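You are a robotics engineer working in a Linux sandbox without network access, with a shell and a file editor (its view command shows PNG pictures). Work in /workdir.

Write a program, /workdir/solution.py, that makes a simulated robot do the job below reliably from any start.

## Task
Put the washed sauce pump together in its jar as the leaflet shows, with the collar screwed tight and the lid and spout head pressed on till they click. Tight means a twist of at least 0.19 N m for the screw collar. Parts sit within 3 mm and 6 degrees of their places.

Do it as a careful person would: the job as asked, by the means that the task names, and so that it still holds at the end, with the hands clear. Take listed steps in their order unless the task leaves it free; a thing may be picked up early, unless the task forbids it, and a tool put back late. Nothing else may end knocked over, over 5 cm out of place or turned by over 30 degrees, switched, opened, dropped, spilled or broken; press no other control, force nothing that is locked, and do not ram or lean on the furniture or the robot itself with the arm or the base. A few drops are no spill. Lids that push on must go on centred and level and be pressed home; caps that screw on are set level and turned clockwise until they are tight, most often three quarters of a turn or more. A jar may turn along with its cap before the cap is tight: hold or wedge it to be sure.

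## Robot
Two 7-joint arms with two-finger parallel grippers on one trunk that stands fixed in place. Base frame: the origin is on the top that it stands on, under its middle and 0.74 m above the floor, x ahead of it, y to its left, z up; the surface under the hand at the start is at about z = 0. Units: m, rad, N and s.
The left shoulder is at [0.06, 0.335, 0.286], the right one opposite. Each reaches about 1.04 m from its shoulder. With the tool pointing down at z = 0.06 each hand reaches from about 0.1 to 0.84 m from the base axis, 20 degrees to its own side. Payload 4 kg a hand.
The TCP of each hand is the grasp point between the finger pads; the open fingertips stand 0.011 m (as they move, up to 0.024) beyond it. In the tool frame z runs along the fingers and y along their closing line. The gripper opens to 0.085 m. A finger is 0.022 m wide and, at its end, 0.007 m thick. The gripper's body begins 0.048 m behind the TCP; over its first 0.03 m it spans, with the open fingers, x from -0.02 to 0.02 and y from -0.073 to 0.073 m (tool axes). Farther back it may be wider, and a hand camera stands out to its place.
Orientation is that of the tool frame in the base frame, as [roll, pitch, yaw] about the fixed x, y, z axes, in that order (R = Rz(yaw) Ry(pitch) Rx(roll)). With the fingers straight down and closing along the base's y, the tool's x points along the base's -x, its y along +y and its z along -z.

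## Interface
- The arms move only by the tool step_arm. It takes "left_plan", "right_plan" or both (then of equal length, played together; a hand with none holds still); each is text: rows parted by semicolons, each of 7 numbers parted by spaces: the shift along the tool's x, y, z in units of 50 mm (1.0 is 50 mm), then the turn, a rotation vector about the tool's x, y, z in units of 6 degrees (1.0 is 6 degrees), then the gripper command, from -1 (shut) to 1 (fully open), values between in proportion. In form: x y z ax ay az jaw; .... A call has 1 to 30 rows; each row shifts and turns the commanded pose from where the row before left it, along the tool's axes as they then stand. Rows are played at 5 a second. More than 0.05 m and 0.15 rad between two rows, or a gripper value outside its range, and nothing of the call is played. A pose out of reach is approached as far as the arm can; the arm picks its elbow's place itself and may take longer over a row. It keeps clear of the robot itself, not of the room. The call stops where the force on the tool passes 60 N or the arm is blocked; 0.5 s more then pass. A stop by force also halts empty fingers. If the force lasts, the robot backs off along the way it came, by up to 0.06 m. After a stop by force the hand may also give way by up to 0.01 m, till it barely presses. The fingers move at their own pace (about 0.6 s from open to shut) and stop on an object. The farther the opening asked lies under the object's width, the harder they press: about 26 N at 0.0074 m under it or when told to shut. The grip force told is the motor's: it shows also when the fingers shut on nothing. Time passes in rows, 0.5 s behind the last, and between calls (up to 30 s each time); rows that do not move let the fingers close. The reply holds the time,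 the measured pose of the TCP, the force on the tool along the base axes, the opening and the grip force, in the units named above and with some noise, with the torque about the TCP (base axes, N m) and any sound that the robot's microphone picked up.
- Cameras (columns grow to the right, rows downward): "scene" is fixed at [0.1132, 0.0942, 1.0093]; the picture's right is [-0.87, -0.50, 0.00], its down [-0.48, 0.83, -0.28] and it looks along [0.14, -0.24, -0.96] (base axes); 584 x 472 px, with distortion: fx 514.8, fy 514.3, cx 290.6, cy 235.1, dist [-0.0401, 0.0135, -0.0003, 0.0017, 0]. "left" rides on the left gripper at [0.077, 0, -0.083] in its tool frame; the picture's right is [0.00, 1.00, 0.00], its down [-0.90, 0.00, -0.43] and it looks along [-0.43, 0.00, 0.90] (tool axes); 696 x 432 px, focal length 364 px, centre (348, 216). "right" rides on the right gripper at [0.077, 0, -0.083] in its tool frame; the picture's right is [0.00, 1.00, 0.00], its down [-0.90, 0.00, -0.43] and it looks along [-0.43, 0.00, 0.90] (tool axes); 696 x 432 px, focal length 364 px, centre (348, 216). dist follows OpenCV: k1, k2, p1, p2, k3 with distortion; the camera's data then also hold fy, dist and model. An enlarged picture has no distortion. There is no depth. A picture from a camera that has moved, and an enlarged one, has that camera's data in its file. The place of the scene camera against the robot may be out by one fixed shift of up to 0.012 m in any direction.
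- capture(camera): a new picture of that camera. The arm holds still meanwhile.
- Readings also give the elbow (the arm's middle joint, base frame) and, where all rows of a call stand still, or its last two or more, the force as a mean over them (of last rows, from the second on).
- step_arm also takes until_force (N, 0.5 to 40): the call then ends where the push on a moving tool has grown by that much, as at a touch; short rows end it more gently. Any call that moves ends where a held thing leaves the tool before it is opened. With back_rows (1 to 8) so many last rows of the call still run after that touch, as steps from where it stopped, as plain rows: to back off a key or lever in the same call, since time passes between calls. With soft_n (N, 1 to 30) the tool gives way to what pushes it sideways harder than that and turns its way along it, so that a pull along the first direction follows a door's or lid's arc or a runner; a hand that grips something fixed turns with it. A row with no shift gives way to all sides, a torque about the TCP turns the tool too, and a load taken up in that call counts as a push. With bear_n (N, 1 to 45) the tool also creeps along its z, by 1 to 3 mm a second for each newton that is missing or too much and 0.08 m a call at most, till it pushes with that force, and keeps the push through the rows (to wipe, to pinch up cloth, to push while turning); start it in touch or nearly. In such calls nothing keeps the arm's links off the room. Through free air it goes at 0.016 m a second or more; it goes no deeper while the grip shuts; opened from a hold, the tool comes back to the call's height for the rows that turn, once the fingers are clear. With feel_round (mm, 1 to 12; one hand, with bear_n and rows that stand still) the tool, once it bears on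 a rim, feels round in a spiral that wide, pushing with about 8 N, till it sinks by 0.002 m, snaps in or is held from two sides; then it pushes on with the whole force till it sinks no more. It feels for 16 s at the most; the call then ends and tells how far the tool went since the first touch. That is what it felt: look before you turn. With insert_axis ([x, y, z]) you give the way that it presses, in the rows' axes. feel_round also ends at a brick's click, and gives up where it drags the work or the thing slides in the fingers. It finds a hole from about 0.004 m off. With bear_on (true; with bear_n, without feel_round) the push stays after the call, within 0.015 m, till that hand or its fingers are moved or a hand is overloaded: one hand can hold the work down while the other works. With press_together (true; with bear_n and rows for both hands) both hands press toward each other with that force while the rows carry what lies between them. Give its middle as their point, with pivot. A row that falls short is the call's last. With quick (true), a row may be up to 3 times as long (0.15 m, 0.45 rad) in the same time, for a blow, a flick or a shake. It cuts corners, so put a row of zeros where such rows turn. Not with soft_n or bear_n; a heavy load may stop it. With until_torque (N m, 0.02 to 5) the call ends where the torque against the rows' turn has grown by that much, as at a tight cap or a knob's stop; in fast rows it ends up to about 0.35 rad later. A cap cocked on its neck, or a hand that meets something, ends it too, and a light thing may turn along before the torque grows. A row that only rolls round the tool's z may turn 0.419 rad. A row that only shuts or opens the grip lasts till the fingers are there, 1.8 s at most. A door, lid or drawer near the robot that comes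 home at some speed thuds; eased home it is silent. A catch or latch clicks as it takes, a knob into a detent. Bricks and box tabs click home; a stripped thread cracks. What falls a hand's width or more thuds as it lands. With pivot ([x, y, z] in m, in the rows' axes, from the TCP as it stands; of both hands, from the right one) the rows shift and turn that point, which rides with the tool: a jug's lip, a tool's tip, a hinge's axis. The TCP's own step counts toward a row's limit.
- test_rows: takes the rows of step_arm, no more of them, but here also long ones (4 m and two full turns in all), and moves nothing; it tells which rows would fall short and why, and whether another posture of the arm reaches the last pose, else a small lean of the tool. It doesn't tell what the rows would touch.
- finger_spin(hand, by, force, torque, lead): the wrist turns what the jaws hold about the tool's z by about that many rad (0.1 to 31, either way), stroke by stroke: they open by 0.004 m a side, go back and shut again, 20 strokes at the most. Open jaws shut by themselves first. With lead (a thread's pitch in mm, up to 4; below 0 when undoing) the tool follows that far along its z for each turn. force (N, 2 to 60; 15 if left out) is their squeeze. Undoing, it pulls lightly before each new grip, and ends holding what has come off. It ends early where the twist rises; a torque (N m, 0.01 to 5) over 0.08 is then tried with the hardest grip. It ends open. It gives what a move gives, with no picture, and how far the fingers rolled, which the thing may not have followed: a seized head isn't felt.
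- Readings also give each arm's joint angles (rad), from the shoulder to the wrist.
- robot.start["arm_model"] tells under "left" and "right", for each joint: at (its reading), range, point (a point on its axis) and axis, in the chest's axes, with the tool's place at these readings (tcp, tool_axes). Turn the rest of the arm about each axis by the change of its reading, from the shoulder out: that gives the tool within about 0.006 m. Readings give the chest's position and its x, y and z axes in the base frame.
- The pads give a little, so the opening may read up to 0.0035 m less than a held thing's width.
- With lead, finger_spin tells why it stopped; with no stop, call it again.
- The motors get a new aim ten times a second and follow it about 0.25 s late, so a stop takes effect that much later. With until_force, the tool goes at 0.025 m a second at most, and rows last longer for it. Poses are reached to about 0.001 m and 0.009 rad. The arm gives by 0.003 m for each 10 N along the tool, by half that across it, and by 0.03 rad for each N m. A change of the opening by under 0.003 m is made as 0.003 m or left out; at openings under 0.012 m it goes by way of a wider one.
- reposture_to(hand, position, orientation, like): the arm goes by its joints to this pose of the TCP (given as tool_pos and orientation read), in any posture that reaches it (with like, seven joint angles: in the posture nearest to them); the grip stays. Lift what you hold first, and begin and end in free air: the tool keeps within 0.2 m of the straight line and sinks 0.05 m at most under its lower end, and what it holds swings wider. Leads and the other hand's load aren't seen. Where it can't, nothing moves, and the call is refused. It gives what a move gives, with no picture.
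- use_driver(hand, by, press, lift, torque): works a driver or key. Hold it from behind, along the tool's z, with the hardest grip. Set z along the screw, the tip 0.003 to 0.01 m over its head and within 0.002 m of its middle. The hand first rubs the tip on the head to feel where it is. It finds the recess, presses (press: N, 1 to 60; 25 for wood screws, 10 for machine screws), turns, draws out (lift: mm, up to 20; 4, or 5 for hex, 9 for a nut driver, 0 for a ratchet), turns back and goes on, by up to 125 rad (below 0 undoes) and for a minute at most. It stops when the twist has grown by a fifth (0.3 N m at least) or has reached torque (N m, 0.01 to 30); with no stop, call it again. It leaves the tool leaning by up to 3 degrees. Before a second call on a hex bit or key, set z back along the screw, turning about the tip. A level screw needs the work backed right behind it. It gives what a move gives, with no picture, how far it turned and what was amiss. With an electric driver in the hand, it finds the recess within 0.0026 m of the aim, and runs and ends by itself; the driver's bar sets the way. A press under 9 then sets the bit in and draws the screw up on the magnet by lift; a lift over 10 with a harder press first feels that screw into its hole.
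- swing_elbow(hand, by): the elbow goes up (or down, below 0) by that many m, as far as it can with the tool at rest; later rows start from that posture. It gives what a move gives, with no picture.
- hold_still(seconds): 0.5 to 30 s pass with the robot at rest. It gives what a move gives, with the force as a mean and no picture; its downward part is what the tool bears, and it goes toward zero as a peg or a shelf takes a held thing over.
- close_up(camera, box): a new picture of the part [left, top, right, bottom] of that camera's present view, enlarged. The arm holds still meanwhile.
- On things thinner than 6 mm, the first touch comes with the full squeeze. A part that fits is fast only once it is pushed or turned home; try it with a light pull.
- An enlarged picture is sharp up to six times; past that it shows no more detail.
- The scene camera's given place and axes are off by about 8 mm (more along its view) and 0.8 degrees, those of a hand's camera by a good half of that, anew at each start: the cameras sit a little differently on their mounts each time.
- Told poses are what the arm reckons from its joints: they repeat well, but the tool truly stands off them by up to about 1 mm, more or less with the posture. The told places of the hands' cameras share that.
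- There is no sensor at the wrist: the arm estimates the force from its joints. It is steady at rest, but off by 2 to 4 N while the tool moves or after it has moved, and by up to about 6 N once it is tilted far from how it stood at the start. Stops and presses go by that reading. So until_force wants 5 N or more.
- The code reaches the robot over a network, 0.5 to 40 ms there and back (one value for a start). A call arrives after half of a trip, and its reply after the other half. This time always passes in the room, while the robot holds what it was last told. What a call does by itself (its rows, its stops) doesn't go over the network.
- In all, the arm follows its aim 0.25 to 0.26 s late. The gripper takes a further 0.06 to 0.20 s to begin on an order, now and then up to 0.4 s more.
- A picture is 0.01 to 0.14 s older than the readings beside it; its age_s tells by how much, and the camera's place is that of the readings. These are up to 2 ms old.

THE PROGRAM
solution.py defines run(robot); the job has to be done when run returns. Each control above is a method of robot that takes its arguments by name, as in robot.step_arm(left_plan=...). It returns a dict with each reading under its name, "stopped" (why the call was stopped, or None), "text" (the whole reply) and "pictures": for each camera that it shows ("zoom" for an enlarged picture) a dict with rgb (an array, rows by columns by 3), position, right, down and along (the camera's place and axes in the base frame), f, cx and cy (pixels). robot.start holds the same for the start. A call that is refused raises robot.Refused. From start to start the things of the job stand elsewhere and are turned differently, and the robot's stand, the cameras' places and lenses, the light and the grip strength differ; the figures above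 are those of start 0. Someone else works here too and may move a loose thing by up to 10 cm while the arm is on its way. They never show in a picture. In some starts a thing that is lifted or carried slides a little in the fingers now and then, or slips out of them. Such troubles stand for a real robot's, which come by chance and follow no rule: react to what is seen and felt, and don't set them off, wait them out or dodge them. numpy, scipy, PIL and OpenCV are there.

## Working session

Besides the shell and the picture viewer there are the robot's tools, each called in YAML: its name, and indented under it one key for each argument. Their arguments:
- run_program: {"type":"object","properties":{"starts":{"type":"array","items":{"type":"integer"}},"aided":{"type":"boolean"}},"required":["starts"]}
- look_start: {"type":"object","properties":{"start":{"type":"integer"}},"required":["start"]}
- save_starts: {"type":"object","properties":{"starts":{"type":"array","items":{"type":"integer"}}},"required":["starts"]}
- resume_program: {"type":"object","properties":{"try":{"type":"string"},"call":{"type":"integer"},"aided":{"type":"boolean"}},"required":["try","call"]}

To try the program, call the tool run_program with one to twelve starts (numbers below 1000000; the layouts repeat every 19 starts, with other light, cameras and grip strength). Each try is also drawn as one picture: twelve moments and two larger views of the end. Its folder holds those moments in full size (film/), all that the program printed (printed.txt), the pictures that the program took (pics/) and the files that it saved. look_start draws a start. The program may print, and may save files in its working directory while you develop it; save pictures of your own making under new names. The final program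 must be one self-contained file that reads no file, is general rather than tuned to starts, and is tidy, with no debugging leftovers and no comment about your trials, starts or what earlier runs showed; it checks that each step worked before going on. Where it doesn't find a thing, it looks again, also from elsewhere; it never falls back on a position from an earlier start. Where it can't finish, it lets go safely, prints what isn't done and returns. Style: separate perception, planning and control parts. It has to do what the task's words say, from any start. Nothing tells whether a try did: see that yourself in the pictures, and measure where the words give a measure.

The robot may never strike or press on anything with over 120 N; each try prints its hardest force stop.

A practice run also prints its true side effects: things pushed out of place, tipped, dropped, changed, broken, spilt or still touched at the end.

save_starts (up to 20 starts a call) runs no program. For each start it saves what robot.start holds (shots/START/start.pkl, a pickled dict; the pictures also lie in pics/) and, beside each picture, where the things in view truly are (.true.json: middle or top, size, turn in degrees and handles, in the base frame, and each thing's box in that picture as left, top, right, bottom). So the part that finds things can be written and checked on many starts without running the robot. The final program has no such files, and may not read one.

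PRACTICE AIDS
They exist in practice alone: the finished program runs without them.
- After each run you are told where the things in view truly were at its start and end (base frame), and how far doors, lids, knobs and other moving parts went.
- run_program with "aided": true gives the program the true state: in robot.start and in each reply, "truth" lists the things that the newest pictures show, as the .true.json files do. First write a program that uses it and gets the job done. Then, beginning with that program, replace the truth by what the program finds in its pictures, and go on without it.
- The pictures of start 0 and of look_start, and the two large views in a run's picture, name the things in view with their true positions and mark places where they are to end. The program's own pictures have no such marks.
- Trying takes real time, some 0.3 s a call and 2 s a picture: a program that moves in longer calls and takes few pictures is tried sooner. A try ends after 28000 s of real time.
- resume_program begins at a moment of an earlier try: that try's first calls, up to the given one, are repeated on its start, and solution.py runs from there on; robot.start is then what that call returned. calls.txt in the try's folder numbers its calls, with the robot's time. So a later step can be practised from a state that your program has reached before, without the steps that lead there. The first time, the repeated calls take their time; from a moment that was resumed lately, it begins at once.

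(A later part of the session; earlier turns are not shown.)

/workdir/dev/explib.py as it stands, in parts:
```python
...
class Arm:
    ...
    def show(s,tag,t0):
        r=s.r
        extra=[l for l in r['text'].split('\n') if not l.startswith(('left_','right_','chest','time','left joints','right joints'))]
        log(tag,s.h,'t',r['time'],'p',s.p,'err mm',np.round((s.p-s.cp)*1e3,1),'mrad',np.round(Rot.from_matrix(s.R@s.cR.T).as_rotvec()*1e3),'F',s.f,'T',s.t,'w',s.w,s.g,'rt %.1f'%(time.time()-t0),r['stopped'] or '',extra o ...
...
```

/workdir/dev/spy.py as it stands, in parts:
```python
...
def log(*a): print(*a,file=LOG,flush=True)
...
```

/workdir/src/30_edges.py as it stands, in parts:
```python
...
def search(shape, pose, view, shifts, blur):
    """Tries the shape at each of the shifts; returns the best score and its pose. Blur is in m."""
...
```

```bash
cd /workdir && cut -c1-260 runs/008_start12/log.txt | head -190
```

```text
  1 repo l t10.7 p 330.2 459.5 359.7 F 0.8 -0.7 0.8 Tz 0.070 w 85.1 g 0    
  2 repo r t21.8 p 330.3 -460.6 360.0 F 2.0 -0.8 -0.1 Tz 0.030 w 85.1 g 0    
== lid 0
plan (np.float64(1.152707202653835), 'left', np.float64(2.6179938779914944), 0.35, np.float64(0.0), np.float64(0.03))
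  4 repo l t26.2 p 236.2 270.6 319.7 F 0.0 0.9 1.6 Tz 0.010 w 85.1 g 0  lid:232 274 17 y-3 t0  
  5 step l t27.8 p 236.6 272.0 319.8 F 0.4 0.8 1.1 Tz -0.010 w 64.4 g 0  lid:232 274 17 y-3 t0  left joints allow a turn about the tool's z of: [2.793, -3.142]
  7 step l t29.9 p 235.9 272.1 102.8 F 1.4 0.9 1.6 Tz -0.090 w 64.4 g 0  lid:232 274 17 y-3 t0  left joints allow a turn about the tool's z of: [4.712, -5.061]
  9 step l t32.8 p 235.8 271.7 42.5 F 0.2 0.0 1.8 Tz 0.110 w 64.4 g 0 {'until_force': 12} lid:232 274 17 y-3 t0  left joints allow a turn about the tool's z of: [4.712, -4.887]
  10 step l t34.5 p 235.9 271.8 42.6 F 0.6 -0.2 1.7 Tz 0.000 w 44.1 g 30  lid:232 274 17 y-3 t0  left joints allow a turn about the tool's z of: [4.712, -4.887]
  11 step l t36.2 p 235.1 271.7 198.6 F 2.2 -0.3 0.0 Tz 0.060 w 44.1 g 29  lid:231 274 173 y-3 t0  left joints allow a turn about the tool's z of: [4.712, -3.142]
  12 step l t39.1 p 460.1 84.1 198.0 F 3.4 -0.3 -1.2 Tz 0.180 w 44.1 g 30  lid:456 86 172 y-3 t0  left joints allow a turn about the tool's z of: [3.84, -3.84]
  14 step l t40.5 p 460.2 84.3 149.1 F 1.9 1.9 0.7 Tz 0.190 w 44.1 g 30  lid:456 86 123 y-3 t0 jar:457 86 50 y-3 t0  left joints allow a turn about the tool's z of: [3.84, -3.84]
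  16 step l t42.2 p 461.5 84.3 136.0 F 2.2 1.2 3.0 Tz 0.000 w 44.1 g 29 {'until_force': 8} lid:457 86 110 y-2 t0 jar:457 86 50 y-3 t0 STOP stopped in row 6 (left hand): the force on the tool changed by as much as was asked; the commanded pose now lies on the r
  17 hold l t43.2 p 461.2 84.3 136.2 F 4.6 -0.3 2.1 Tz 0.070 w 44.1 g 30  lid:457 86 110 y-2 t0 jar:457 86 50 y-3 t0  
  19 step l t44.6 p 461.3 84.3 136.0 F 3.9 0.4 7.1 Tz 0.030 w 44.1 g 30  lid:457 86 110 y-2 t0 jar:457 86 50 y-3 t0  left joints allow a turn about the tool's z of: [3.84, -3.84]
  20 step l t45.9 p 461.3 84.3 135.8 F 2.7 1.4 13.0 Tz 0.030 w 44.1 g 30  lid:457 86 110 y-2 t0 jar:457 86 50 y-3 t0  left joints allow a turn about the tool's z of: [3.84, -3.84]
  21 step l t47.2 p 461.4 84.3 135.7 F 1.9 2.2 16.8 Tz 0.000 w 44.1 g 30  lid:457 86 110 y-2 t0 jar:457 86 50 y-3 t0  left joints allow a turn about the tool's z of: [3.84, -3.84]
  22 step l t48.5 p 461.3 84.5 133.8 F 2.1 3.2 19.2 Tz -0.060 w 43.5 g 29  lid:457 86 109 y-2 t0 jar:457 86 50 y-3 t0  left joints allow a turn about the tool's z of: [3.84, -3.84] | heard: snap
  23 step l t49.8 p 461.5 84.4 131.4 F 2.1 2.9 19.9 Tz -0.110 w 43.5 g 29  lid:457 86 109 y-2 t0 jar:457 86 50 y-3 t0  left joints allow a turn about the tool's z of: [3.84, -3.84]
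  24 step l t51.1 p 461.7 84.2 130.4 F 1.1 3.9 23.7 Tz -0.120 w 43.5 g 30  lid:457 86 109 y-2 t0 jar:457 86 50 y-3 t0  left joints allow a turn about the tool's z of: [3.84, -3.84]
  25 step l t53.0 p 461.6 84.2 130.4 F 2.7 1.8 0.7 Tz 0.250 w 64.0 g 0  lid:457 86 109 y-2 t0 jar:457 86 50 y-3 t0  left joints allow a turn about the tool's z of: [3.84, -3.84]
  26 step l t54.0 p 460.5 84.8 168.0 F 3.0 0.5 0.3 Tz 0.040 w 64.0 g 0  lid:457 86 109 y-2 t0 jar:457 86 50 y-3 t0  left joints allow a turn about the tool's z of: [3.84, -3.84]
  27 step l t55.7 p 461.5 83.5 320.2 F 0.8 1.1 -0.2 Tz 0.090 w 64.0 g 0  lid:457 86 109 y-2 t0 jar:457 86 50 y-3 t0  left joints allow a turn about the tool's z of: [3.491, -3.142]
== barrel 0
plan (np.float64(0.09574140691396363), 'right', np.float64(3.926990816987241), 0, np.float64(0.0), np.float64(0.03))
  29 repo l t59.3 p 329.3 460.2 359.6 F 0.6 0.7 1.4 Tz 0.130 w 64.0 g 0  barrel:385 -377 61 y55 t0  
  30 repo r t65.8 p 384.5 -377.1 320.2 F -0.9 -1.6 1.8 Tz -0.240 w 85.1 g 0  barrel:385 -377 61 y55 t0  
  31 step r t67.4 p 384.5 -377.1 320.2 F -1.0 -1.7 1.8 Tz -0.240 w 62.3 g 0  barrel:385 -377 61 y55 t0  right joints allow a turn about the tool's z of: [4.014, -2.094]
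  33 step r t68.9 p 384.6 -376.6 190.2 F 0.2 -1.4 2.0 Tz 0.010 w 61.9 g 0  barrel:385 -377 61 y55 t0  right joints allow a turn about the tool's z of: [4.189, -3.491]
  35 step r t71.8 p 385.0 -376.6 130.4 F 0.3 0.0 1.9 Tz 0.140 w 61.9 g 0 {'until_force': 12} barrel:385 -377 61 y55 t0  right joints allow a turn about the tool's z of: [5.411, -3.665]
  36 step r t73.5 p 384.9 -376.6 130.6 F 0.4 0.1 2.1 Tz 0.140 w 41.6 g 30  barrel:385 -376 61 y55 t0  right joints allow a turn about the tool's z of: [5.411, -3.665]
  37 step r t75.2 p 384.6 -377.5 285.7 F 0.0 -1.6 -0.4 Tz -0.150 w 41.6 g 30  barrel:385 -377 216 y55 t0  right joints allow a turn about the tool's z of: [4.014, -2.094]
  38 step r t79.3 p 456.4 85.6 284.5 F 1.3 -2.2 0.2 Tz -0.050 w 41.6 g 30  barrel:457 86 215 y55 t0  right joints allow a turn about the tool's z of: [3.142, -3.491]
  40 step r t80.5 p 456.0 85.8 262.3 F 1.1 -1.5 -0.7 Tz -0.140 w 41.6 g 30  barrel:456 86 193 y55 t0 jar:457 86 50 y-3 t0  right joints allow a turn about the tool's z of: [3.316, -3.491]
  42 step r t86.8 p 456.9 85.9 148.6 F -0.3 -1.8 0.7 Tz 0.150 w 41.6 g 30 {'until_force': 8} barrel:457 86 79 y55 t1 jar:457 86 50 y-3 t0  right joints allow a turn about the tool's z of: [3.665, -3.665]
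  43 hold r t87.8 p 456.9 85.9 148.7 F -0.2 -1.8 0.8 Tz 0.150 w 41.6 g 30  barrel:457 86 79 y55 t1 jar:457 86 50 y-3 t0  
  45 step r t89.3 p 456.9 85.9 148.6 F -0.2 -1.8 1.2 Tz 0.150 w 61.6 g 0  barrel:457 86 75 y54 t0 jar:457 86 50 y-3 t0  right joints allow a turn about the tool's z of: [3.665, -3.665]
  46 step r t90.3 p 455.8 86.1 197.6 F -0.2 -1.5 1.6 Tz -0.010 w 61.6 g 0  barrel:457 86 75 y54 t0 jar:457 86 50 y-3 t0  right joints allow a turn about the tool's z of: [3.491, -3.665]
  47 step r t91.8 p 454.0 85.7 318.4 F -0.4 -1.3 0.7 Tz -0.130 w 61.6 g 0  barrel:457 86 75 y54 t0 jar:457 86 50 y-3 t0  right joints allow a turn about the tool's z of: [3.142, -3.491]
== ball 0
plan (np.float64(0.08084602241542649), 'right', np.float64(3.926990816987241), 0, np.float64(0.0), np.float64(0.03))
  49 repo r t95.4 p 447.6 -326.9 320.2 F 1.0 -1.4 -0.3 Tz -0.140 w 61.6 g 0  ball:448 -327 9 y109 t0  
  50 step r t97.1 p 447.7 -326.8 320.3 F 1.0 -1.3 -0.3 Tz -0.140 w 38.4 g 0  ball:448 -327 9 y109 t0  right joints allow a turn about the tool's z of: [4.014, -2.443]
  52 step r t99.2 p 448.0 -326.9 86.4 F -0.2 -0.8 0.4 Tz -0.150 w 38.4 g 0  ball:448 -327 9 y109 t0  right joints allow a turn about the tool's z of: [4.887, -3.316]
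  54 step r t102.1 p 447.6 -326.7 26.3 F -0.4 -1.4 3.5 Tz 0.020 w 38.4 g 0 {'until_force': 12} ball:448 -327 9 y109 t0  right joints allow a turn about the tool's z of: [5.061, -3.316]
  55 step r t103.8 p 448.1 -327.0 26.5 F 0.6 -1.3 1.5 Tz -0.060 w 17.7 g 30  ball:448 -327 9 y109 t1  right joints allow a turn about the tool's z of: [5.061, -3.316]
  56 step r t105.6 p 447.5 -327.4 185.5 F 1.1 -2.0 2.5 Tz -0.120 w 17.7 g 30  ball:447 -328 168 y109 t1  right joints allow a turn about the tool's z of: [5.061, -3.491]
  57 step r t109.3 p 456.8 85.8 185.1 F 0.3 -2.3 2.3 Tz -0.180 w 17.7 g 30  ball:456 86 168 y109 t1  right joints allow a turn about the tool's z of: [3.491, -3.665]
  59 step r t110.4 p 456.7 85.3 166.5 F 1.3 -1.2 2.0 Tz -0.140 w 17.7 g 29  ball:456 85 149 y109 t1 jar:457 86 50 y-3 t0  right joints allow a turn about the tool's z of: [3.491, -3.665]
  61 step r t111.3 p 456.9 85.8 160.5 F 0.6 -2.8 4.6 Tz 0.070 w 17.7 g 30 {'until_force': 8} ball:457 86 143 y109 t1 jar:457 86 50 y-3 t0  right joints allow a turn about the tool's z of: [3.491, -3.665]
  62 hold r t112.3 p 456.9 85.7 160.5 F 0.7 -2.7 4.3 Tz 0.070 w 17.7 g 30  ball:457 85 143 y109 t1 jar:457 86 50 y-3 t0  
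  64 step r t113.9 p 456.9 85.7 160.5 F 0.5 -2.8 3.8 Tz 0.070 w 38.0 g 0  ball:457 86 29 y109 t6 jar:457 86 50 y-3 t0  right joints allow a turn about the tool's z of: [3.491, -3.665] | heard: thud
  65 step r t114.8 p 456.6 85.3 210.6 F 0.3 0.1 0.5 Tz -0.250 w 38.0 g 0  ball:457 86 29 y109 t6 jar:457 86 50 y-3 t0  right joints allow a turn about the tool's z of: [3.491, -3.491]
  66 step r t116.1 p 456.7 84.4 320.2 F 0.9 -1.3 -0.6 Tz -0.180 w 38.0 g 0  ball:457 86 29 y109 t6 jar:457 86 50 y-3 t0  right joints allow a turn about the tool's z of: [3.316, -3.316]
== spring 0
plan (np.float64(0.017623288061799525), 'left', np.float64(2.6179938779914944), 0, np.float64(0.0), np.float64(0.02879504258107305))
  68 repo r t120.4 p 329.6 -459.9 359.7 F 1.9 -1.7 0.8 Tz -0.100 w 38.0 g 0  spring:319 141 29 y-136 t0  
  69 repo l t124.0 p 319.2 140.7 319.9 F 1.9 1.6 2.1 Tz 0.070 w 64.0 g 0  spring:319 141 29 y-136 t0  
  70 step l t125.7 p 319.2 140.8 319.9 F 1.8 1.6 2.3 Tz 0.070 w 44.1 g 0  spring:319 141 29 y-136 t0  left joints allow a turn about the tool's z of: [3.142, -2.967]
  72 step l t127.7 p 318.8 140.9 126.8 F 0.9 -0.4 2.7 Tz 0.040 w 44.1 g 0  spring:319 141 29 y-136 t0  left joints allow a turn about the tool's z of: [4.712, -4.363]
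  74 step l t130.6 p 319.0 140.9 67.3 F 2.7 2.5 1.1 Tz 0.120 w 44.1 g 0 {'until_force': 12} spring:319 141 29 y-136 t0  left joints allow a turn about the tool's z of: [4.363, -4.189]
  75 step l t132.3 p 319.0 140.9 67.5 F 2.5 2.5 1.4 Tz 0.110 w 24.9 g 30  spring:318 140 29 y-136 t0  left joints allow a turn about the tool's z of: [4.363, -4.189]
  76 step l t134.7 p 320.3 140.8 225.0 F -0.2 -0.3 0.9 Tz 0.060 w 24.9 g 30  spring:320 141 186 y-136 t0  left joints allow a turn about the tool's z of: [3.316, -2.967]
  77 step l t137.4 p 457.2 86.3 226.3 F 2.0 1.3 0.8 Tz 0.090 w 24.9 g 29  spring:457 86 188 y-136 t0  left joints allow a turn about the tool's z of: [4.014, -4.014]
  79 step l t138.5 p 456.7 86.4 207.3 F 2.0 -0.1 1.2 Tz 0.010 w 24.9 g 30  spring:456 86 169 y-136 t0 jar:457 86 50 y-3 t0  left joints allow a turn about the tool's z of: [4.014, -4.014]
  81 step l t141.5 p 457.0 86.6 160.9 F 1.4 1.7 1.1 Tz 0.050 w 24.9 g 30 {'until_force': 8} spring:457 86 122 y-136 t0 jar:457 86 50 y-3 t0  left joints allow a turn about the tool's z of: [4.014, -4.014]
  82 hold l t142.5 p 457.0 86.6 160.8 F 1.3 1.5 1.1 Tz 0.030 w 24.9 g 30  spring:457 86 122 y-136 t0 jar:457 86 50 y-3 t0  
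  84 step l t144.0 p 457.0 86.6 160.8 F 1.3 1.6 1.3 Tz 0.040 w 43.5 g 0  spring:457 86 69 y-138 t0 jar:457 86 50 y-3 t0  left joints allow a turn about the tool's z of: [4.014, -4.014]
  85 step l t145.1 p 456.9 86.5 211.4 F 0.8 -0.1 -0.3 Tz 0.010 w 43.5 g 0  spring:457 86 69 y-138 t0 jar:457 86 50 y-3 t0  left joints allow a turn about the tool's z of: [4.014, -4.014]
  86 step l t146.4 p 456.6 86.7 321.1 F 1.6 -1.4 0.6 Tz 0.080 w 43.5 g 0  spring:457 86 69 y-138 t0 jar:457 86 50 y-3 t0  left joints allow a turn about the tool's z of: [4.014, -3.84]
== plunger 0
plan (np.float64(0.02213995132450604), 'right', np.float64(3.926990816987241), 0, np.float64(0.0), np.float64(0.03))
  88 repo l t150.6 p 329.9 459.7 360.5 F 2.4 0.0 1.9 Tz -0.050 w 43.5 g 0  plunger:293 -173 48 y34 t0  
  89 repo r t155.1 p 293.2 -172.9 319.7 F 0.8 -1.9 1.8 Tz -0.030 w 38.0 g 0  plunger:293 -173 48 y34 t0  
  90 step r t156.6 p 293.1 -172.9 319.7 F 0.9 -2.0 1.8 Tz -0.040 w 31.9 g 0  plunger:293 -173 48 y34 t0  right joints allow a turn about the tool's z of: [3.142, -2.793]
  92 step r t158.4 p 292.8 -173.0 163.3 F 1.3 -3.8 1.8 Tz 0.000 w 31.9 g 0  plunger:293 -173 48 y34 t0  right joints allow a turn about the tool's z of: [3.316, -4.538]
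  94 step r t161.3 p 292.7 -172.8 102.7 F -1.2 -2.4 2.7 Tz -0.030 w 31.9 g 0 {'until_force': 12} plunger:293 -173 48 y34 t0  right joints allow a turn about the tool's z of: [4.887, -4.538]
  95 step r t163.0 p 292.7 -172.9 102.7 F -0.9 -2.3 2.5 Tz 0.010 w 11.6 g 30  plunger:293 -173 48 y34 t0  right joints allow a turn about the tool's z of: [4.887, -4.538]
  96 step r t164.7 p 293.1 -173.1 261.7 F -0.1 -2.1 -1.3 Tz -0.260 w 11.6 g 30  plunger:294 -173 207 y34 t0  right joints allow a turn about the tool's z of: [3.142, -2.793]
  97 step r t167.8 p 457.1 85.8 261.4 F 0.6 -2.3 2.0 Tz -0.210 w 11.6 g 30  plunger:457 86 207 y34 t0  right joints allow a turn about the tool's z of: [3.316, -3.491]
  99 step r t168.9 p 457.2 86.1 242.9 F -0.3 -1.3 1.0 Tz -0.180 w 11.6 g 30  plunger:457 86 188 y34 t0 jar:457 86 50 y-3 t0  right joints allow a turn about the tool's z of: [3.316, -3.491]
  101 step r t172.2 p 457.6 86.3 200.7 F -1.8 -0.8 2.0 Tz -0.050 w 11.6 g 30 {'until_force': 8} plunger:458 87 146 y33 t1 jar:457 86 50 y-3 t0 STOP stopped in row 14 (right hand): the force on the tool changed by as much as was asked; the commanded pose now li
  102 hold r t173.2 p 457.5 86.3 200.7 F -1.7 -0.8 1.7 Tz -0.050 w 11.6 g 30  plunger:458 87 146 y33 t1 jar:457 86 50 y-3 t0  
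  104 step r t174.9 p 457.2 85.8 200.7 F 0.7 -1.2 1.9 Tz -0.160 w 32.5 g 0  plunger:457 86 146 y33 t0 jar:457 86 50 y-3 t0  right joints allow a turn about the tool's z of: [3.491, -3.665]
  105 step r t175.8 p 456.7 85.7 250.8 F -2.1 -0.9 -0.4 Tz -0.180 w 32.5 g 0  plunger:457 86 146 y33 t0 jar:457 86 50 y-3 t0  right joints allow a turn about the tool's z of: [3.316, -3.491]
  106 step r t177.0 p 455.8 85.6 319.7 F 1.5 -0.8 -0.8 Tz -0.140 w 32.5 g 0  plunger:457 86 146 y33 t0 jar:457 86 50 y-3 t0  right joints allow a turn about the tool's z of: [3.316, -3.491]
== bush 0
plan (np.float64(0.04713495846521077), 'right', np.float64(3.665191429188092), 0, np.float64(0.0), np.float64(0.019184259508674216))
  108 repo r t180.0 p 383.1 -134.2 320.6 F 1.5 -0.9 2.4 Tz -0.130 w 32.5 g 0  bush:383 -134 9 y-9 t0  
  109 step r t181.8 p 383.1 -134.0 319.8 F 0.4 0.5 2.1 Tz -0.140 w 61.6 g 0  bush:383 -134 9 y-9 t0  right joints allow a turn about the tool's z of: [3.142, -3.142]
  111 step r t183.9 p 383.1 -133.6 92.3 F 2.0 -2.0 0.9 Tz -0.230 w 61.6 g 0  bush:383 -134 9 y-9 t0  right joints allow a turn about the tool's z of: [4.189, -4.189]
  113 step r t186.8 p 383.7 -133.8 31.8 F -0.3 -0.3 1.4 Tz -0.040 w 61.6 g 0 {'until_force': 12} bush:383 -134 9 y-9 t0  right joints allow a turn about the tool's z of: [4.189, -4.189]
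  114 step r t188.5 p 383.4 -134.0 31.3 F 0.4 -0.6 2.0 Tz -0.120 w 40.9 g 30  bush:383 -134 9 y-9 t0  right joints allow a turn about the tool's z of: [4.189, -4.189]
  115 step r t190.6 p 382.5 -134.1 267.4 F 0.5 -2.7 -1.1 Tz -0.290 w 40.9 g 30  bush:382 -134 245 y-9 t0  right joints allow a turn about the tool's z of: [3.142, -4.189]
  116 step r t193.1 p 457.5 86.4 265.9 F 0.8 -3.0 0.9 Tz -0.180 w 40.9 g 29  bush:457 86 243 y-9 t0  right joints allow a turn about the tool's z of: [3.142, -3.665]
  118 step r t194.3 p 457.3 86.2 247.1 F -1.2 -2.7 1.2 Tz -0.250 w 40.9 g 29  bush:457 86 224 y-9 t0 jar:457 86 50 y-3 t0 plunger:457 86 146 y33 t0  right joints allow a turn about the tool's z of: [3.142, -3.84]
  120 step r t199.4 p 457.7 86.7 159.7 F -0.6 -2.4 7.0 Tz 0.020 w 40.9 g 30 {'until_force': 8} bush:458 87 137 y-8 t0 jar:457 86 50 y-3 t0 plunger:457 86 146 y34 t0  right joints allow a turn about the tool's z of: [3.316, -3.84]
  121 hold r t200.4 p 457.8 86.7 159.7 F -0.7 -2.4 7.0 Tz 0.010 w 40.9 g 30  bush:458 87 137 y-9 t0 jar:457 86 50 y-3 t0 plunger:457 86 146 y34 t0  
  123 step r t202.3 p 457.9 86.6 159.7 F -0.3 -2.2 0.8 Tz -0.010 w 61.6 g 0  bush:457 86 137 y-9 t0 jar:457 86 50 y-3 t0 plunger:457 86 146 y34 t0  right joints allow a turn about the tool's z of: [3.316, -3.84]
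  124 step r t203.3 p 457.7 86.4 209.1 F 0.8 -0.9 0.3 Tz -0.160 w 61.6 g 0  bush:457 86 137 y-9 t0 jar:457 86 50 y-3 t0 plunger:457 86 146 y34 t0  right joints allow a turn about the tool's z of: [3.142, -3.84]
  125 step r t204.6 p 457.8 86.5 319.4 F 1.6 -2.3 -0.3 Tz -0.230 w 61.6 g 0  bush:457 86 137 y-9 t0 jar:457 86 50 y-3 t0 plunger:457 86 146 y34 t0  right joints allow a turn about the tool's z of: [2.967, -3.665]
== collar 0
plan (np.float64(0.6382745713874726), 'left', np.float64(2.6179938779914944), 0.2, np.float64(0.0), np.float64(0.03))
  127 repo r t208.5 p 330.1 -460.3 360.2 F -0.5 -1.5 1.8 Tz -0.260 w 61.6 g 0  collar:307 388 18 y-167 t0  
  128 repo l t214.2 p 309.3 386.5 320.0 F 1.1 0.6 0.1 Tz 0.030 w 43.5 g 0  collar:307 388 18 y-167 t0  
  129 step l t215.9 p 309.3 386.6 320.0 F 1.0 0.4 0.0 Tz 0.020 w 76.8 g 0  collar:307 388 18 y-167 t0  left joints allow a turn about the tool's z of: [2.443, -3.665]
  131 step l t218.0 p 308.6 387.2 93.4 F 1.1 0.4 0.8 Tz 0.010 w 76.8 g 0  collar:307 388 18 y-167 t0  left joints allow a turn about the tool's z of: [4.014, -5.411]
  133 step l t220.9 p 308.8 386.7 33.6 F 1.1 2.0 1.3 Tz -0.010 w 76.8 g 0 {'until_force': 12} collar:307 388 18 y-167 t0  left joints allow a turn about the tool's z of: [3.84, -5.061]
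  134 step l t222.6 p 308.8 386.7 33.8 F 1.0 2.1 1.4 Tz -0.020 w 58.0 g 29  collar:307 387 18 y-167 t0  left joints allow a turn about the tool's z of: [3.84, -5.061]
  135 step l t224.8 p 308.6 386.6 268.9 F 1.8 1.1 0.0 Tz 0.010 w 58.0 g 30  collar:307 387 253 y-167 t0  left joints allow a turn about the tool's z of: [2.443, -3.491]
  136 step l t228.1 p 459.0 85.3 269.8 F 0.3 1.7 0.6 Tz 0.010 w 58.0 g 30  collar:457 86 254 y-167 t0  left joints allow a turn about the tool's z of: [3.84, -3.84]
  138 step l t229.2 p 459.3 85.0 251.1 F 1.5 1.2 0.1 Tz 0.090 w 58.0 g 30  collar:458 85 235 y-167 t0 jar:457 86 50 y-3 t0 plunger:457 86 146 y34 t0  left joints allow a turn about the tool's z of: [3.84, -3.84]
  140 step l t235.0 p 459.2 85.7 156.9 F 2.9 1.8 0.3 Tz 0.110 w 58.0 g 30 {'until_force': 8} collar:457 86 141 y-167 t0 jar:457 86 50 y-3 t0 plunger:457 86 146 y34 t0 STOP stopped in row 26 (left hand): the force on the tool changed by as much as was asked; th
  141 hold l t236.0 p 459.2 85.7 156.9 F 2.8 1.7 0.1 Tz 0.110 w 58.0 g 30  collar:457 86 141 y-167 t0 jar:457 86 50 y-3 t0 plunger:457 86 146 y34 t0  
  143 step l t237.5 p 460.0 85.3 157.0 F 2.8 3.0 -0.3 Tz 0.120 w 76.0 g 0  collar:457 86 141 y-167 t0 jar:457 86 50 y-3 t0  left joints allow a turn about the tool's z of: [4.014, -3.84]
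  144 step l t238.4 p 460.1 85.1 187.6 F 2.6 0.6 0.0 Tz 0.190 w 76.0 g 0  collar:457 86 141 y-167 t0 jar:457 86 50 y-3 t0  left joints allow a turn about the tool's z of: [4.014, -3.84]
  145 step l t239.7 p 460.1 85.0 257.4 F 1.4 1.3 0.4 Tz -0.050 w 76.0 g 0  collar:457 86 141 y-167 t0 jar:457 86 50 y-3 t0  left joints allow a turn about the tool's z of: [3.84, -3.84]
  146 repo l t244.4 p 456.7 86.3 254.9 F -0.1 -0.5 0.0 Tz 0.200 w 76.0 g 0  collar:457 86 141 y-167 t0 jar:457 86 50 y-3 t0  
  147 step l t248.8 p 457.0 86.3 155.0 F -0.3 0.8 2.6 Tz -0.140 w 76.0 g 0 {'until_force': 10} collar:457 86 141 y-167 t0 jar:457 86 50 y-3 t0  left joints allow a turn about the tool's z of: [5.585, -2.443]
  148 fing l t310.7 p 457.9 86.5 147.8 F 1.5 0.2 -0.2 Tz -0.100 w 71.6 g 0 {'by': 15, 'force': 20, 'torque': 0.25, 'lead': 3} collar:457 86 134 y53 t0 jar:457 86 50 y-3 t0  fingers rolled: 14.992 | strokes: 6
  150 step l t312.3 p 457.9 86.5 147.8 F 1.5 0.3 -0.3 Tz -0.090 w 76.8 g 0  collar:457 86 134 y53 t0 jar:457 86 50 y-3 t0  left joints allow a turn about the tool's z of: [3.142, -5.061]
  151 step l t313.3 p 457.2 87.2 198.1 F 0.5 2.0 2.1 Tz 0.020 w 76.8 g 0  collar:457 86 134 y53 t0 jar:457 86 50 y-3 t0  left joints allow a turn about the tool's z of: [3.142, -5.061]
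  152 step l t315.0 p 456.4 87.1 319.7 F 2.7 0.5 -0.2 Tz -0.040 w 76.8 g 0  collar:457 86 134 y53 t0 jar:457 86 50 y-3 t0  left joints allow a turn about the tool's z of: [2.967, -4.189]
== ring 0
plan (np.float64(0.03427854635449883), 'right', np.float64(3.926990816987241), 0, np.float64(0.0), np.float64(0.03))
  154 repo l t321.6 p 330.2 460.1 360.5 F -0.6 -2.0 0.3 Tz 0.030 w 76.8 g 0  ring:474 -116 8 y-107 t0  
  155 repo r t326.4 p 474.6 -115.9 319.8 F 1.1 -1.6 1.3 Tz -0.090 w 61.6 g 0  ring:474 -116 8 y-107 t0  
  156 step r t327.9 p 473.6 -115.6 319.8 F 0.3 -1.8 1.5 Tz -0.070 w 47.7 g 0  ring:474 -116 8 y-107 t0  right joints allow a turn about the tool's z of: [4.189, -2.967]
  158 step r t330.1 p 473.8 -116.4 86.8 F -1.6 -1.0 2.6 Tz -0.120 w 47.7 g 0  ring:474 -116 8 y-107 t0  right joints allow a turn about the tool's z of: [4.363, -3.665]
  160 step r t333.0 p 474.0 -116.2 26.8 F -1.3 -2.6 1.0 Tz 0.000 w 47.7 g 0 {'until_force': 12} ring:474 -116 8 y-107 t0  right joints allow a turn about the tool's z of: [4.363, -3.665]
  161 step r t334.5 p 474.0 -116.2 26.9 F -1.3 -2.6 0.8 Tz 0.000 w 27.2 g 30  ring:474 -116 8 y-107 t0  right joints allow a turn about the tool's z of: [4.363, -3.665]
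  162 step r t336.6 p 474.0 -115.8 262.5 F 1.4 -0.2 1.1 Tz -0.380 w 27.2 g 30  ring:474 -115 244 y-107 t0  right joints allow a turn about the tool's z of: [4.363, -3.665]
  163 step r t338.9 p 456.7 86.7 262.1 F 0.4 -1.9 1.5 Tz -0.150 w 27.2 g 30  ring:457 87 243 y-107 t0  right joints allow a turn about the tool's z of: [3.316, -3.491]
  165 step r t340.0 p 457.3 85.8 243.2 F 1.6 -2.6 2.4 Tz -0.160 w 27.2 g 30  ring:458 86 224 y-107 t0 jar:457 86 50 y-3 t0 plunger:457 86 146 y34 t0  right joints allow a turn about the tool's z of: [3.491, -3.491]
  167 step r t344.4 p 457.4 86.3 179.0 F 0.4 0.2 1.2 Tz -0.120 w 27.2 g 29 {'until_force': 8} ring:458 87 160 y-107 t0 jar:457 86 50 y-3 t0 plunger:457 86 146 y34 t0 STOP stopped in row 19 (right hand): the force on the tool changed by as much as was asked; th
  168 hold r t345.4 p 457.4 86.3 179.0 F 0.5 0.3 0.9 Tz -0.110 w 27.2 g 29  ring:458 87 160 y-107 t0 jar:457 86 50 y-3 t0 plunger:457 86 146 y34 t0  
  170 step r t346.9 p 457.4 86.3 179.0 F 0.5 0.3 0.7 Tz -0.120 w 48.5 g 0  ring:458 86 160 y-107 t0 jar:457 86 50 y-3 t0 plunger:457 86 146 y34 t0  right joints allow a turn about the tool's z of: [3.491, -3.491]
  171 step r t347.8 p 457.1 85.6 229.5 F 0.9 0.7 0.5 Tz -0.350 w 48.5 g 0  ring:458 86 160 y-107 t0 jar:457 86 50 y-3 t0 plunger:457 86 146 y34 t0  right joints allow a turn about the tool's z of: [3.491, -3.491]
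  172 step r t349.1 p 457.2 85.4 320.5 F 1.1 -0.4 1.3 Tz -0.090 w 48.5 g 0  ring:458 86 160 y-107 t0 jar:457 86 50 y-3 t0 plunger:457 86 146 y34 t0  right joints allow a turn about the tool's z of: [3.316, -3.316]
== spout 0
plan (np.float64(1.780379139352961), 'left', np.float64(4.974188368183839), 0.35, 2.408554367752175, np.float64(0.03))
  174 repo r t353.1 p 329.4 -460.4 360.4 F 1.5 -1.8 0.3 Tz -0.280 w 48.5 g 0  spout:397 241 16 y-141 t0  
  175 repo l t355.6 p 418.0 217.5 320.3 F 0.7 0.9 1.3 Tz -0.060 w 76.8 g 0  spout:397 241 16 y-141 t0  
  176 step l t357.3 p 418.2 217.7 320.5 F 0.4 0.6 1.8 Tz -0.160 w 57.6 g 0  spout:397 241 16 y-141 t0  left joints allow a turn about the tool's z of: [4.712, -1.222]
  178 step l t359.4 p 417.6 218.0 97.4 F 1.0 -0.3 3.7 Tz 0.040 w 57.6 g 0  spout:397 241 16 y-141 t0  left joints allow a turn about the tool's z of: [6.283, -2.094]
  180 step l t362.3 p 417.6 217.9 37.8 F 2.5 1.7 2.0 Tz -0.010 w 57.6 g 0 {'until_force': 12} spout:397 241 16 y-141 t0  left joints allow a turn about the tool's z of: [6.283, -2.443]
  181 step l t364.1 p 418.6 217.6 38.0 F 1.7 1.8 1.4 Tz 0.200 w 38.0 g 30  spout:397 241 16 y-141 t0  left joints allow a turn about the tool's z of: [6.283, -2.443]
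  182 step l t366.3 p 418.4 216.9 273.6 F 0.4 1.0 0.7 Tz 0.000 w 38.0 g 30  spout:397 240 251 y-141 t0  left joints allow a turn about the tool's z of: [4.887, -1.396]
  183 step l t373.5 p 446.2 113.2 272.6 F 0.6 0.2 1.2 Tz 0.000 w 38.0 g 30  spout:430 86 250 y-35 t0  left hand out of reach, approached as far as the arm can: row 15 (row 15: joint 6, 7 at its end (1 is at the shoulder); short by 0.004 m and 0.052 rad) | left
LOST
  185 step l t375.0 p 446.2 113.3 272.6 F 0.7 0.0 1.2 Tz 0.090 w 50.3 g 0  spout:266 2 13 y101 t90  left joints allow a turn about the tool's z of: [6.283, 0.0]
  186 step l t375.9 p 445.2 115.2 296.6 F 0.1 -0.5 2.5 Tz -0.090 w 50.3 g 0  spout:266 2 13 y101 t90  left hand out of reach, approached as far as the arm can: row 2 (row 2: joint 6, 7 at its end (1 is at the shoulder); short by 0.024 m and 0.017 rad) | left j
  187 hold l t378.4 p 445.2 115.2 296.4 F 0.1 -0.6 2.2 Tz -0.080 w 50.3 g 0  spout:266 2 13 y101 t90  
  189 hold l t379.5 p 445.2 115.2 296.4 F 0.1 -0.5 2.3 Tz -0.100 w 50.3 g 0  spout:266 2 13 y101 t90  
== spout 1
plan (np.float64(0.5790074951604749), 'right', np.float64(6.021385919380436), 0, -1.8151424220741028, np.float64(0.03))
  190 repo l t388.4 p 329.9 460.1 359.7 F -0.1 0.7 1.1 Tz -0.150 w 50.3 g 0  spout:266 2 13 y101 t90  
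  191 repo r t397.5 p 230.6 -4.8 319.8 F 1.4 -1.8 2.0 Tz -0.090 w 48.5 g 0  spout:266 2 13 y101 t90  
  192 step r t399.0 p 230.6 -4.8 319.7 F 1.4 -1.9 1.9 Tz -0.090 w 58.3 g 0  spout:266 2 13 y101 t90  right joints allow a turn about the tool's z of: [4.887, -1.222]
  194 step r t401.1 p 230.2 -4.9 91.4 F 0.3 -0.6 1.7 Tz 0.070 w 58.3 g 0  spout:266 2 13 y101 t90  right joints allow a turn about the tool's z of: [4.887, -2.443]
  196 step r t403.7 p 231.3 -1.5 54.2 F -1.9 -2.1 3.8 Tz 0.030 w 59.3 g 0 {'until_force': 12} spout:267 -3 14 y101 t90 STOP stopped in row 6 (right hand): the force on the tool changed by as much as was asked; the commanded pose now lies on the row's line, as 
  197 step r t405.6 p 231.2 -1.4 53.7 F 1.9 -2.5 2.2 Tz -0.040 w 0.0 g 21  spout:267 -13 13 y98 t90  right joints allow a turn about the tool's z of: [4.712, -2.443]
  198 step r t407.9 p 230.9 -4.2 266.2 F 0.7 -1.8 0.3 Tz -0.170 w 0.0 g 22  spout:267 -13 13 y98 t90  right joints allow a turn about the tool's z of: [5.061, -1.396]
  199 step r t411.6 p 457.9 86.0 268.5 F 1.1 -2.7 1.7 Tz -0.010 w 0.0 g 21  spout:267 -13 13 y98 t90  right joints allow a turn about the tool's z of: [3.84, -2.967]
LOST
  201 step r t413.5 p 457.9 86.0 268.6 F 1.1 -2.8 1.6 Tz -0.010 w 49.6 g 0  spout:267 -13 13 y98 t90  right joints allow a turn about the tool's z of: [3.84, -2.967]
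  202 step r t414.4 p 458.6 85.4 318.8 F 0.3 -1.3 0.7 Tz -0.030 w 49.6 g 0  spout:267 -13 13 y98 t90  right joints allow a turn about the tool's z of: [3.665, -2.967]
  203 hold r t416.9 p 458.5 85.5 318.4 F -0.5 -1.8 0.9 Tz -0.050 w 49.6 g 0  spout:267 -13 13 y98 t90  
  205 hold r t418.0 p 458.5 85.5 318.4 F -0.5 -1.9 0.9 Tz -0.050 w 49.6 g 0  spout:267 -13 13 y98 t90  
== spout 2
plan (np.float64(0.5782308078281497), 'right', np.float64(6.021385919380436), 0, -1.762782544514273, np.float64(0.03))
  206 repo r t422.9 p 231.2 -17.8 320.0 F 1.1 0.6 1.9 Tz -0.090 w 49.6 g 0  spout:267 -13 13 y98 t90  
  207 step r t424.4 p 231.2 -17.8 319.9 F 1.0 0.6 1.8 Tz -0.090 w 57.6 g 0  spout:267 -13 13 y98 t90  right joints allow a turn about the tool's z of: [4.887, -1.222]
  209 step r t426.5 p 231.4 -17.6 91.7 F 1.8 -1.9 3.8 Tz -0.120 w 57.6 g 0  spout:267 -13 13 y98 t90  right joints allow a turn about the tool's z of: [4.887, -2.443]
  211 step r t429.2 p 232.0 -14.0 52.8 F -0.2 -2.1 2.4 Tz -0.100 w 69.2 g 0 {'until_force': 12} spout:267 -14 14 y97 t90 STOP stopped in row 7 (right hand): the force on the tool changed by as much as was asked; the commanded pose now lies on the row's line, a
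  212 step r t431.1 p 234.3 -10.6 60.5 F 0.6 -0.7 18.1 Tz 0.030 w 0.0 g 24  spout:263 -40 17 y57 t86  right joints allow a turn about the tool's z of: [4.887, -2.443]
  213 step r t433.0 p 232.5 -18.5 259.8 F 1.0 -0.8 0.6 Tz -0.370 w 0.0 g 24  spout:262 -43 13 y98 t90  right joints allow a turn about the tool's z of: [5.061, -1.222]
LOST
  215 step r t435.1 p 231.7 -18.2 259.7 F 0.9 1.1 1.8 Tz -0.310 w 49.6 g 0  spout:262 -43 13 y98 t90  right joints allow a turn about the tool's z of: [5.061, -1.222]
  216 step r t436.3 p 232.0 -17.9 319.8 F -0.1 -2.4 -0.4 Tz -0.070 w 49.6 g 0  spout:262 -43 13 y98 t90  right joints allow a turn about the tool's z of: [4.887, -1.222]
  217 hold r t438.8 p 231.9 -18.1 320.0 F -0.2 -1.6 0.7 Tz -0.070 w 49.6 g 0  spout:262 -43 13 y98 t90  
  219 hold r t439.8 p 231.9 -18.1 320.0 F -0.3 -1.7 0.7 Tz -0.070 w 49.6 g 0  spout:262 -43 13 y98 t90  
  220 repo r t448.9 p 329.8 -459.7 360.4 F -0.6 0.5 0.4 Tz 0.060 w 49.6 g 0  spout:262 -43 13 y98 t90  
```

View /workdir/runs/008_start3/film.png

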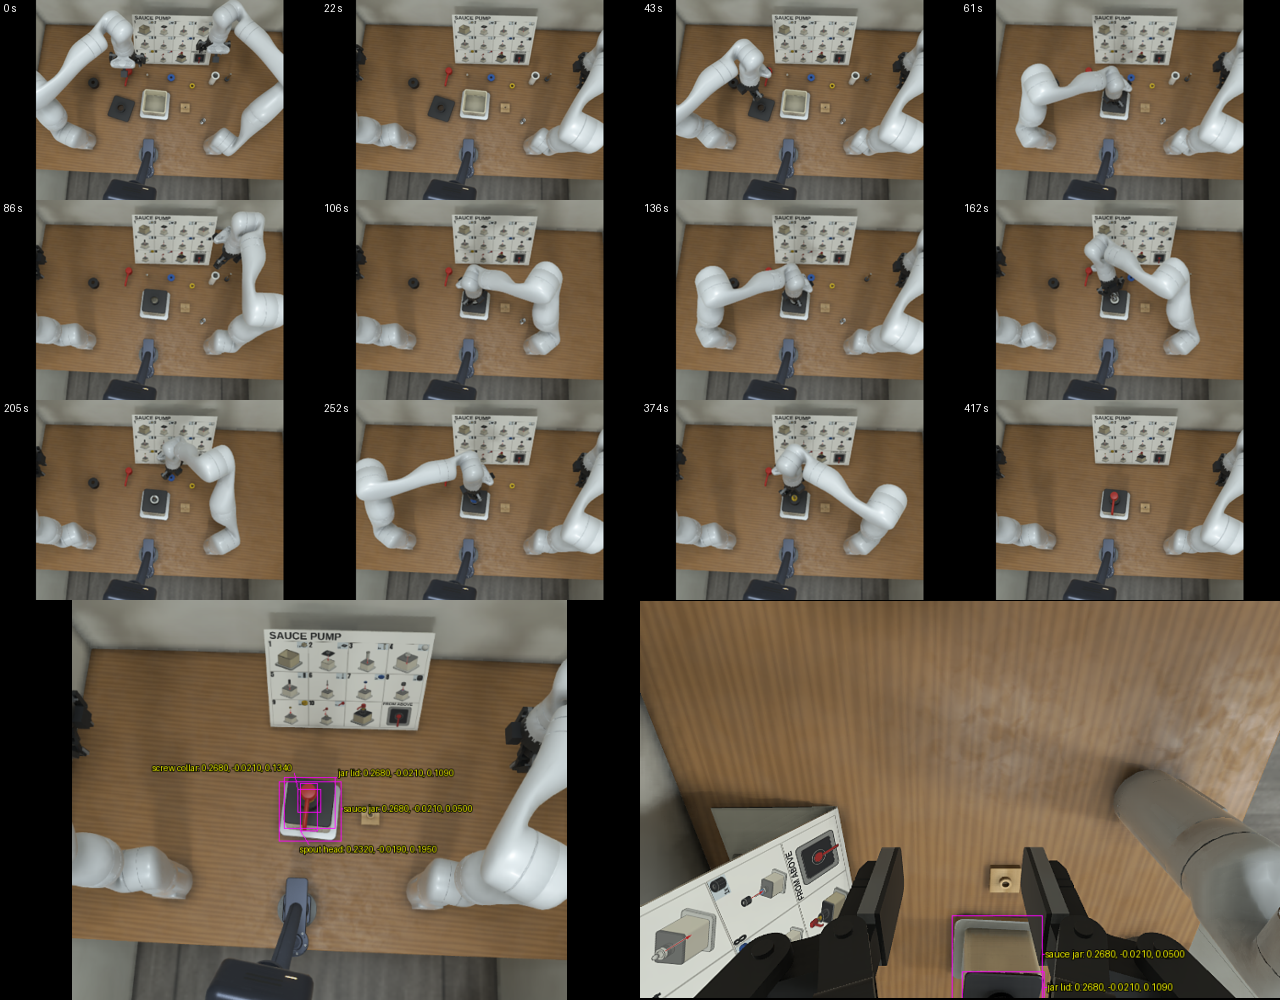

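```bash
cd /workdir && cat > dev/show.py <<'E'
import sys,re,glob
# show.py run start [section-regex] [line-regex]
f=glob.glob(f'/workdir/runs/*{sys.argv[1]}_start{sys.argv[2]}/log.txt')[0]
sec=sys.argv[3] if len(sys.argv)>3 else '.'; pat=sys.argv[4] if len(sys.argv)>4 else '.'
on=sec=='.'
for l in open(f):
    if l.startswith('=='): on=bool(re.search(sec,l))
    l=re.sub(r"(left|right) joints allow a turn about the tool's z of: \[[^\]]*\]( \| )?",'',l.rstrip())
    l=re.sub(r"stopped in row \d+ \((left|right) hand\): the force on the tool changed by as much as was asked;[^|]*",'touch ',l)
    if on and (re.search(pat,l) or l.startswith('==')): print(l[:330])
E
python3 dev/show.py 008 3 'collar' 'fing|STOP'; python3 dev/show.py 008 3 'spout|lid' 'jar:'; grep -m1 -o "STOP.*" runs/008_start3/log.txt
```

```text
== collar 0
  154 step l t258.5 p 267.9 -21.6 155.2 F -0.4 1.1 1.1 Tz 0.120 w 57.1 g 22 {'until_force': 8} collar:268 -21 141 y143 t0 jar:268 -21 50 y-94 t0 plunger:268 -21 146 y85 t0 STOP touch 
  162 fing l t334.3 p 267.5 -21.5 148.2 F -0.8 0.5 0.7 Tz -0.110 w 70.7 g 0 {'by': 15, 'force': 20, 'torque': 0.25, 'lead': 3} collar:268 -21 134 y4 t0 jar:268 -21 50 y-94 t0  fingers rolled: 14.992 | strokes: 6
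== lid 0
== lid 1
  28 step l t59.5 p 268.1 -20.5 145.7 F -1.6 0.6 -0.1 Tz 0.020 w 44.9 g 22  lid:268 -21 123 y-94 t0 jar:268 -21 50 y-94 t0  
  30 step l t61.2 p 267.8 -21.1 133.3 F -1.5 2.7 1.7 Tz -0.050 w 44.9 g 22 {'until_force': 8} lid:268 -21 110 y-94 t0 jar:268 -21 50 y-94 t0 STOP touch 
  31 hold l t62.2 p 267.8 -21.1 133.3 F -1.5 2.6 1.8 Tz -0.040 w 44.9 g 22  lid:268 -21 110 y-94 t0 jar:268 -21 50 y-94 t0
  33 step l t63.6 p 267.8 -21.2 133.1 F -2.1 3.8 7.7 Tz -0.020 w 44.9 g 22  lid:268 -21 110 y-94 t0 jar:268 -21 50 y-94 t0  
  34 step l t64.9 p 267.8 -21.3 133.0 F -3.2 5.7 14.2 Tz -0.020 w 44.9 g 22  lid:268 -22 110 y-94 t0 jar:268 -21 50 y-94 t0  
  35 step l t66.3 p 267.7 -21.1 131.2 F -3.8 5.9 15.2 Tz -0.040 w 44.9 g 22  lid:268 -21 109 y-94 t0 jar:268 -21 50 y-94 t0  heard: snap
  36 step l t67.6 p 268.1 -21.3 128.6 F -3.8 5.1 15.3 Tz -0.100 w 44.9 g 22  lid:268 -21 109 y-94 t0 jar:268 -21 50 y-94 t0  
  37 step l t68.9 p 268.3 -21.6 127.8 F -4.8 3.6 18.8 Tz 0.010 w 44.9 g 21  lid:268 -21 109 y-94 t0 jar:268 -21 50 y-94 t0  
  38 step l t70.3 p 268.3 -21.6 127.8 F -5.6 5.1 25.4 Tz -0.020 w 44.9 g 22  lid:268 -21 109 y-94 t0 jar:268 -21 50 y-94 t0  
  39 step l t72.2 p 268.3 -21.6 127.8 F -1.8 0.6 -0.6 Tz -0.020 w 64.4 g 0  lid:268 -21 109 y-94 t0 jar:268 -21 50 y-94 t0  
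  40 step l t73.2 p 268.0 -20.8 165.4 F -1.9 -0.3 0.6 Tz -0.180 w 64.4 g 0  lid:268 -21 109 y-94 t0 jar:268 -21 50 y-94 t0  
  41 step l t74.9 p 268.2 -21.7 320.9 F -2.2 1.3 -1.3 Tz -0.140 w 64.4 g 0  lid:268 -21 109 y-94 t0 jar:268 -21 50 y-94 t0  
== spout 0
  199 step l t396.9 p 267.9 -21.4 251.7 F -0.6 0.8 -0.1 Tz -0.150 w 37.2 g 22  spout:232 -18 231 y-94 t2 jar:268 -21 50 y-94 t0 plunger:268 -21 146 y85 t0  
  201 step l t399.4 p 268.4 -22.1 222.1 F -1.4 1.2 -1.2 Tz 0.070 w 37.2 g 21 {'until_force': 8} spout:232 -19 202 y-94 t2 jar:268 -21 50 y-94 t0 plunger:268 -22 147 y85 t1 STOP touch 
  202 hold l t400.4 p 268.3 -21.0 222.8 F -0.9 0.3 -0.7 Tz 0.010 w 37.2 g 22  spout:232 -18 202 y-94 t2 jar:268 -21 50 y-94 t0 plunger:268 -21 148 y85 t1
  204 step l t401.8 p 268.3 -21.3 221.1 F -1.8 0.9 3.0 Tz -0.030 w 37.2 g 22  spout:232 -18 201 y-94 t2 jar:268 -21 50 y-94 t0 plunger:268 -21 146 y85 t0  
  205 step l t403.1 p 268.3 -21.4 220.6 F -1.5 1.2 7.5 Tz 0.040 w 37.2 g 22  spout:233 -19 200 y-94 t2 jar:268 -21 50 y-94 t0 plunger:268 -21 146 y85 t1  
  206 step l t404.5 p 268.2 -22.3 219.8 F -2.4 2.8 12.8 Tz -0.210 w 37.2 g 22  spout:233 -19 199 y-94 t3 jar:268 -21 50 y-94 t0 plunger:268 -22 146 y85 t1  
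  207 step l t405.8 p 268.4 -22.3 215.2 F -1.6 1.7 10.7 Tz -0.160 w 37.2 g 22  spout:233 -19 195 y-94 t3 jar:268 -21 50 y-94 t0 plunger:269 -22 146 y85 t1  heard: snap
  208 step l t407.1 p 268.5 -22.8 215.0 F -1.6 2.7 16.9 Tz -0.160 w 37.2 g 22  spout:233 -20 195 y-94 t3 jar:268 -21 50 y-94 t0 plunger:269 -22 146 y85 t1  
  209 step l t408.5 p 268.5 -22.7 214.9 F -1.9 2.8 20.2 Tz -0.160 w 37.2 g 22  spout:233 -20 194 y-94 t3 jar:268 -21 50 y-94 t0 plunger:269 -22 146 y85 t1  
  210 step l t410.6 p 268.5 -22.7 214.9 F -1.1 0.9 0.4 Tz -0.150 w 58.5 g 0  spout:232 -19 195 y-94 t3 jar:268 -21 50 y-94 t0 plunger:268 -22 146 y85 t0  
  211 step l t411.6 p 267.9 -21.3 258.8 F -2.7 0.5 -1.9 Tz 0.020 w 58.5 g 0  spout:232 -19 195 y-94 t3 jar:268 -21 50 y-94 t0 plunger:268 -22 146 y85 t0  
  212 step l t412.7 p 268.6 -21.6 319.8 F -1.1 -1.3 -0.8 Tz -0.160 w 58.5 g 0  spout:232 -19 195 y-94 t3 jar:268 -21 50 y-94 t0 plunger:268 -22 146 y85 t0  
  214 repo l t417.0 p 330.4 460.2 360.1 F -2.7 1.1 -0.7 Tz -0.210 w 58.5 g 0  spout:232 -19 195 y-94 t3 jar:268 -21 50 y-94 t0 plunger:268 -22 146 y85 t0
STOP stopped in row 5 (left hand): the held thing left the tool; the commanded pose is now the measured one left joints allow a turn about the tool's z of: [4.712, -4.712] | stopped in row 5 (left hand): the held thing left the tool; the commanded pose is now the measured one
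```

```bash
cd /workdir && python3 dev/show.py 008 3 'lid 0' | cut -c1-220; python3 dev/show.py 008 3 . 'moved|LOST|correct|left the'| cut -c1-200;  grep -m1 -o "STOP stopped in row.*force on.*" runs/008_start3/log.txt | cut -c1-300
```

```text
== lid 0
plan (np.float64(0.6957659232031598), 'left', np.float64(2.356194490192345), 0.2, np.float64(0.2094395102393194), np.float64(0.02923373881942936))
  4 repo l t26.1 p 242.5 160.1 320.0 F -0.5 1.5 -1.3 Tz 0.050 w 85.2 g 0  lid:241 162 17 y-106 t0
  5 step l t27.9 p 242.6 160.1 319.9 F -0.4 1.1 -1.3 Tz 0.040 w 64.4 g 0  lid:241 162 17 y-106 t0  
  7 step l t30.1 p 242.5 160.5 101.4 F -2.9 -0.7 0.3 Tz -0.020 w 64.4 g 0  lid:241 162 17 y-106 t0  
  9 step l t33.0 p 242.7 160.5 41.9 F -1.1 1.7 1.2 Tz 0.020 w 64.4 g 0 {'until_force': 12} lid:241 162 17 y-106 t0  
  10 step l t35.0 p 242.7 160.5 41.9 F -0.8 1.6 2.3 Tz 0.160 w 43.5 g 22  lid:241 162 17 y-106 t0  
  11 step l t36.5 p 242.8 159.7 151.3 F 0.9 1.7 -1.0 Tz -0.020 w 0.0 g 18  lid:242 162 17 y-104 t0 STOP stopped in row 5 (left hand): the held thing left the tool; the commanded pose is now the measured one stopped in ro
LOST
  13 step l t38.4 p 243.0 159.8 151.3 F 1.9 2.2 -1.3 Tz 0.000 w 49.6 g 0  lid:242 162 17 y-104 t0  
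  14 step l t40.1 p 242.6 159.9 319.8 F -1.5 1.5 -1.5 Tz 0.040 w 49.6 g 0  lid:242 162 17 y-104 t0  
  15 hold l t42.7 p 242.6 159.9 320.0 F -1.9 0.7 -1.3 Tz -0.140 w 49.6 g 0  lid:242 162 17 y-104 t0
  17 hold l t43.7 p 242.6 159.9 320.0 F -1.9 0.6 -1.5 Tz -0.140 w 49.6 g 0  lid:242 162 17 y-104 t0
== lid 0
  11 step l t36.5 p 242.8 159.7 151.3 F 0.9 1.7 -1.0 Tz -0.020 w 0.0 g 18  lid:242 162 17 y-104 t0 STOP stopped in row 5 (left hand): the held thing left the tool; the commanded pose is now the measur
LOST
== lid 1
== barrel 0
== ball 0
== spring 0
== plunger 0
== bush 0
== collar 0
== ring 0
== spout 0
STOP stopped in row 6 (left hand): the force on the tool changed by as much as was asked; the commanded pose now lies on the row's line, as far along as the tool got left joints allow a turn about the tool's z of: [4.363, -3.665] | stopped in row 6 (left hand): the force on the tool changed by as mu
```

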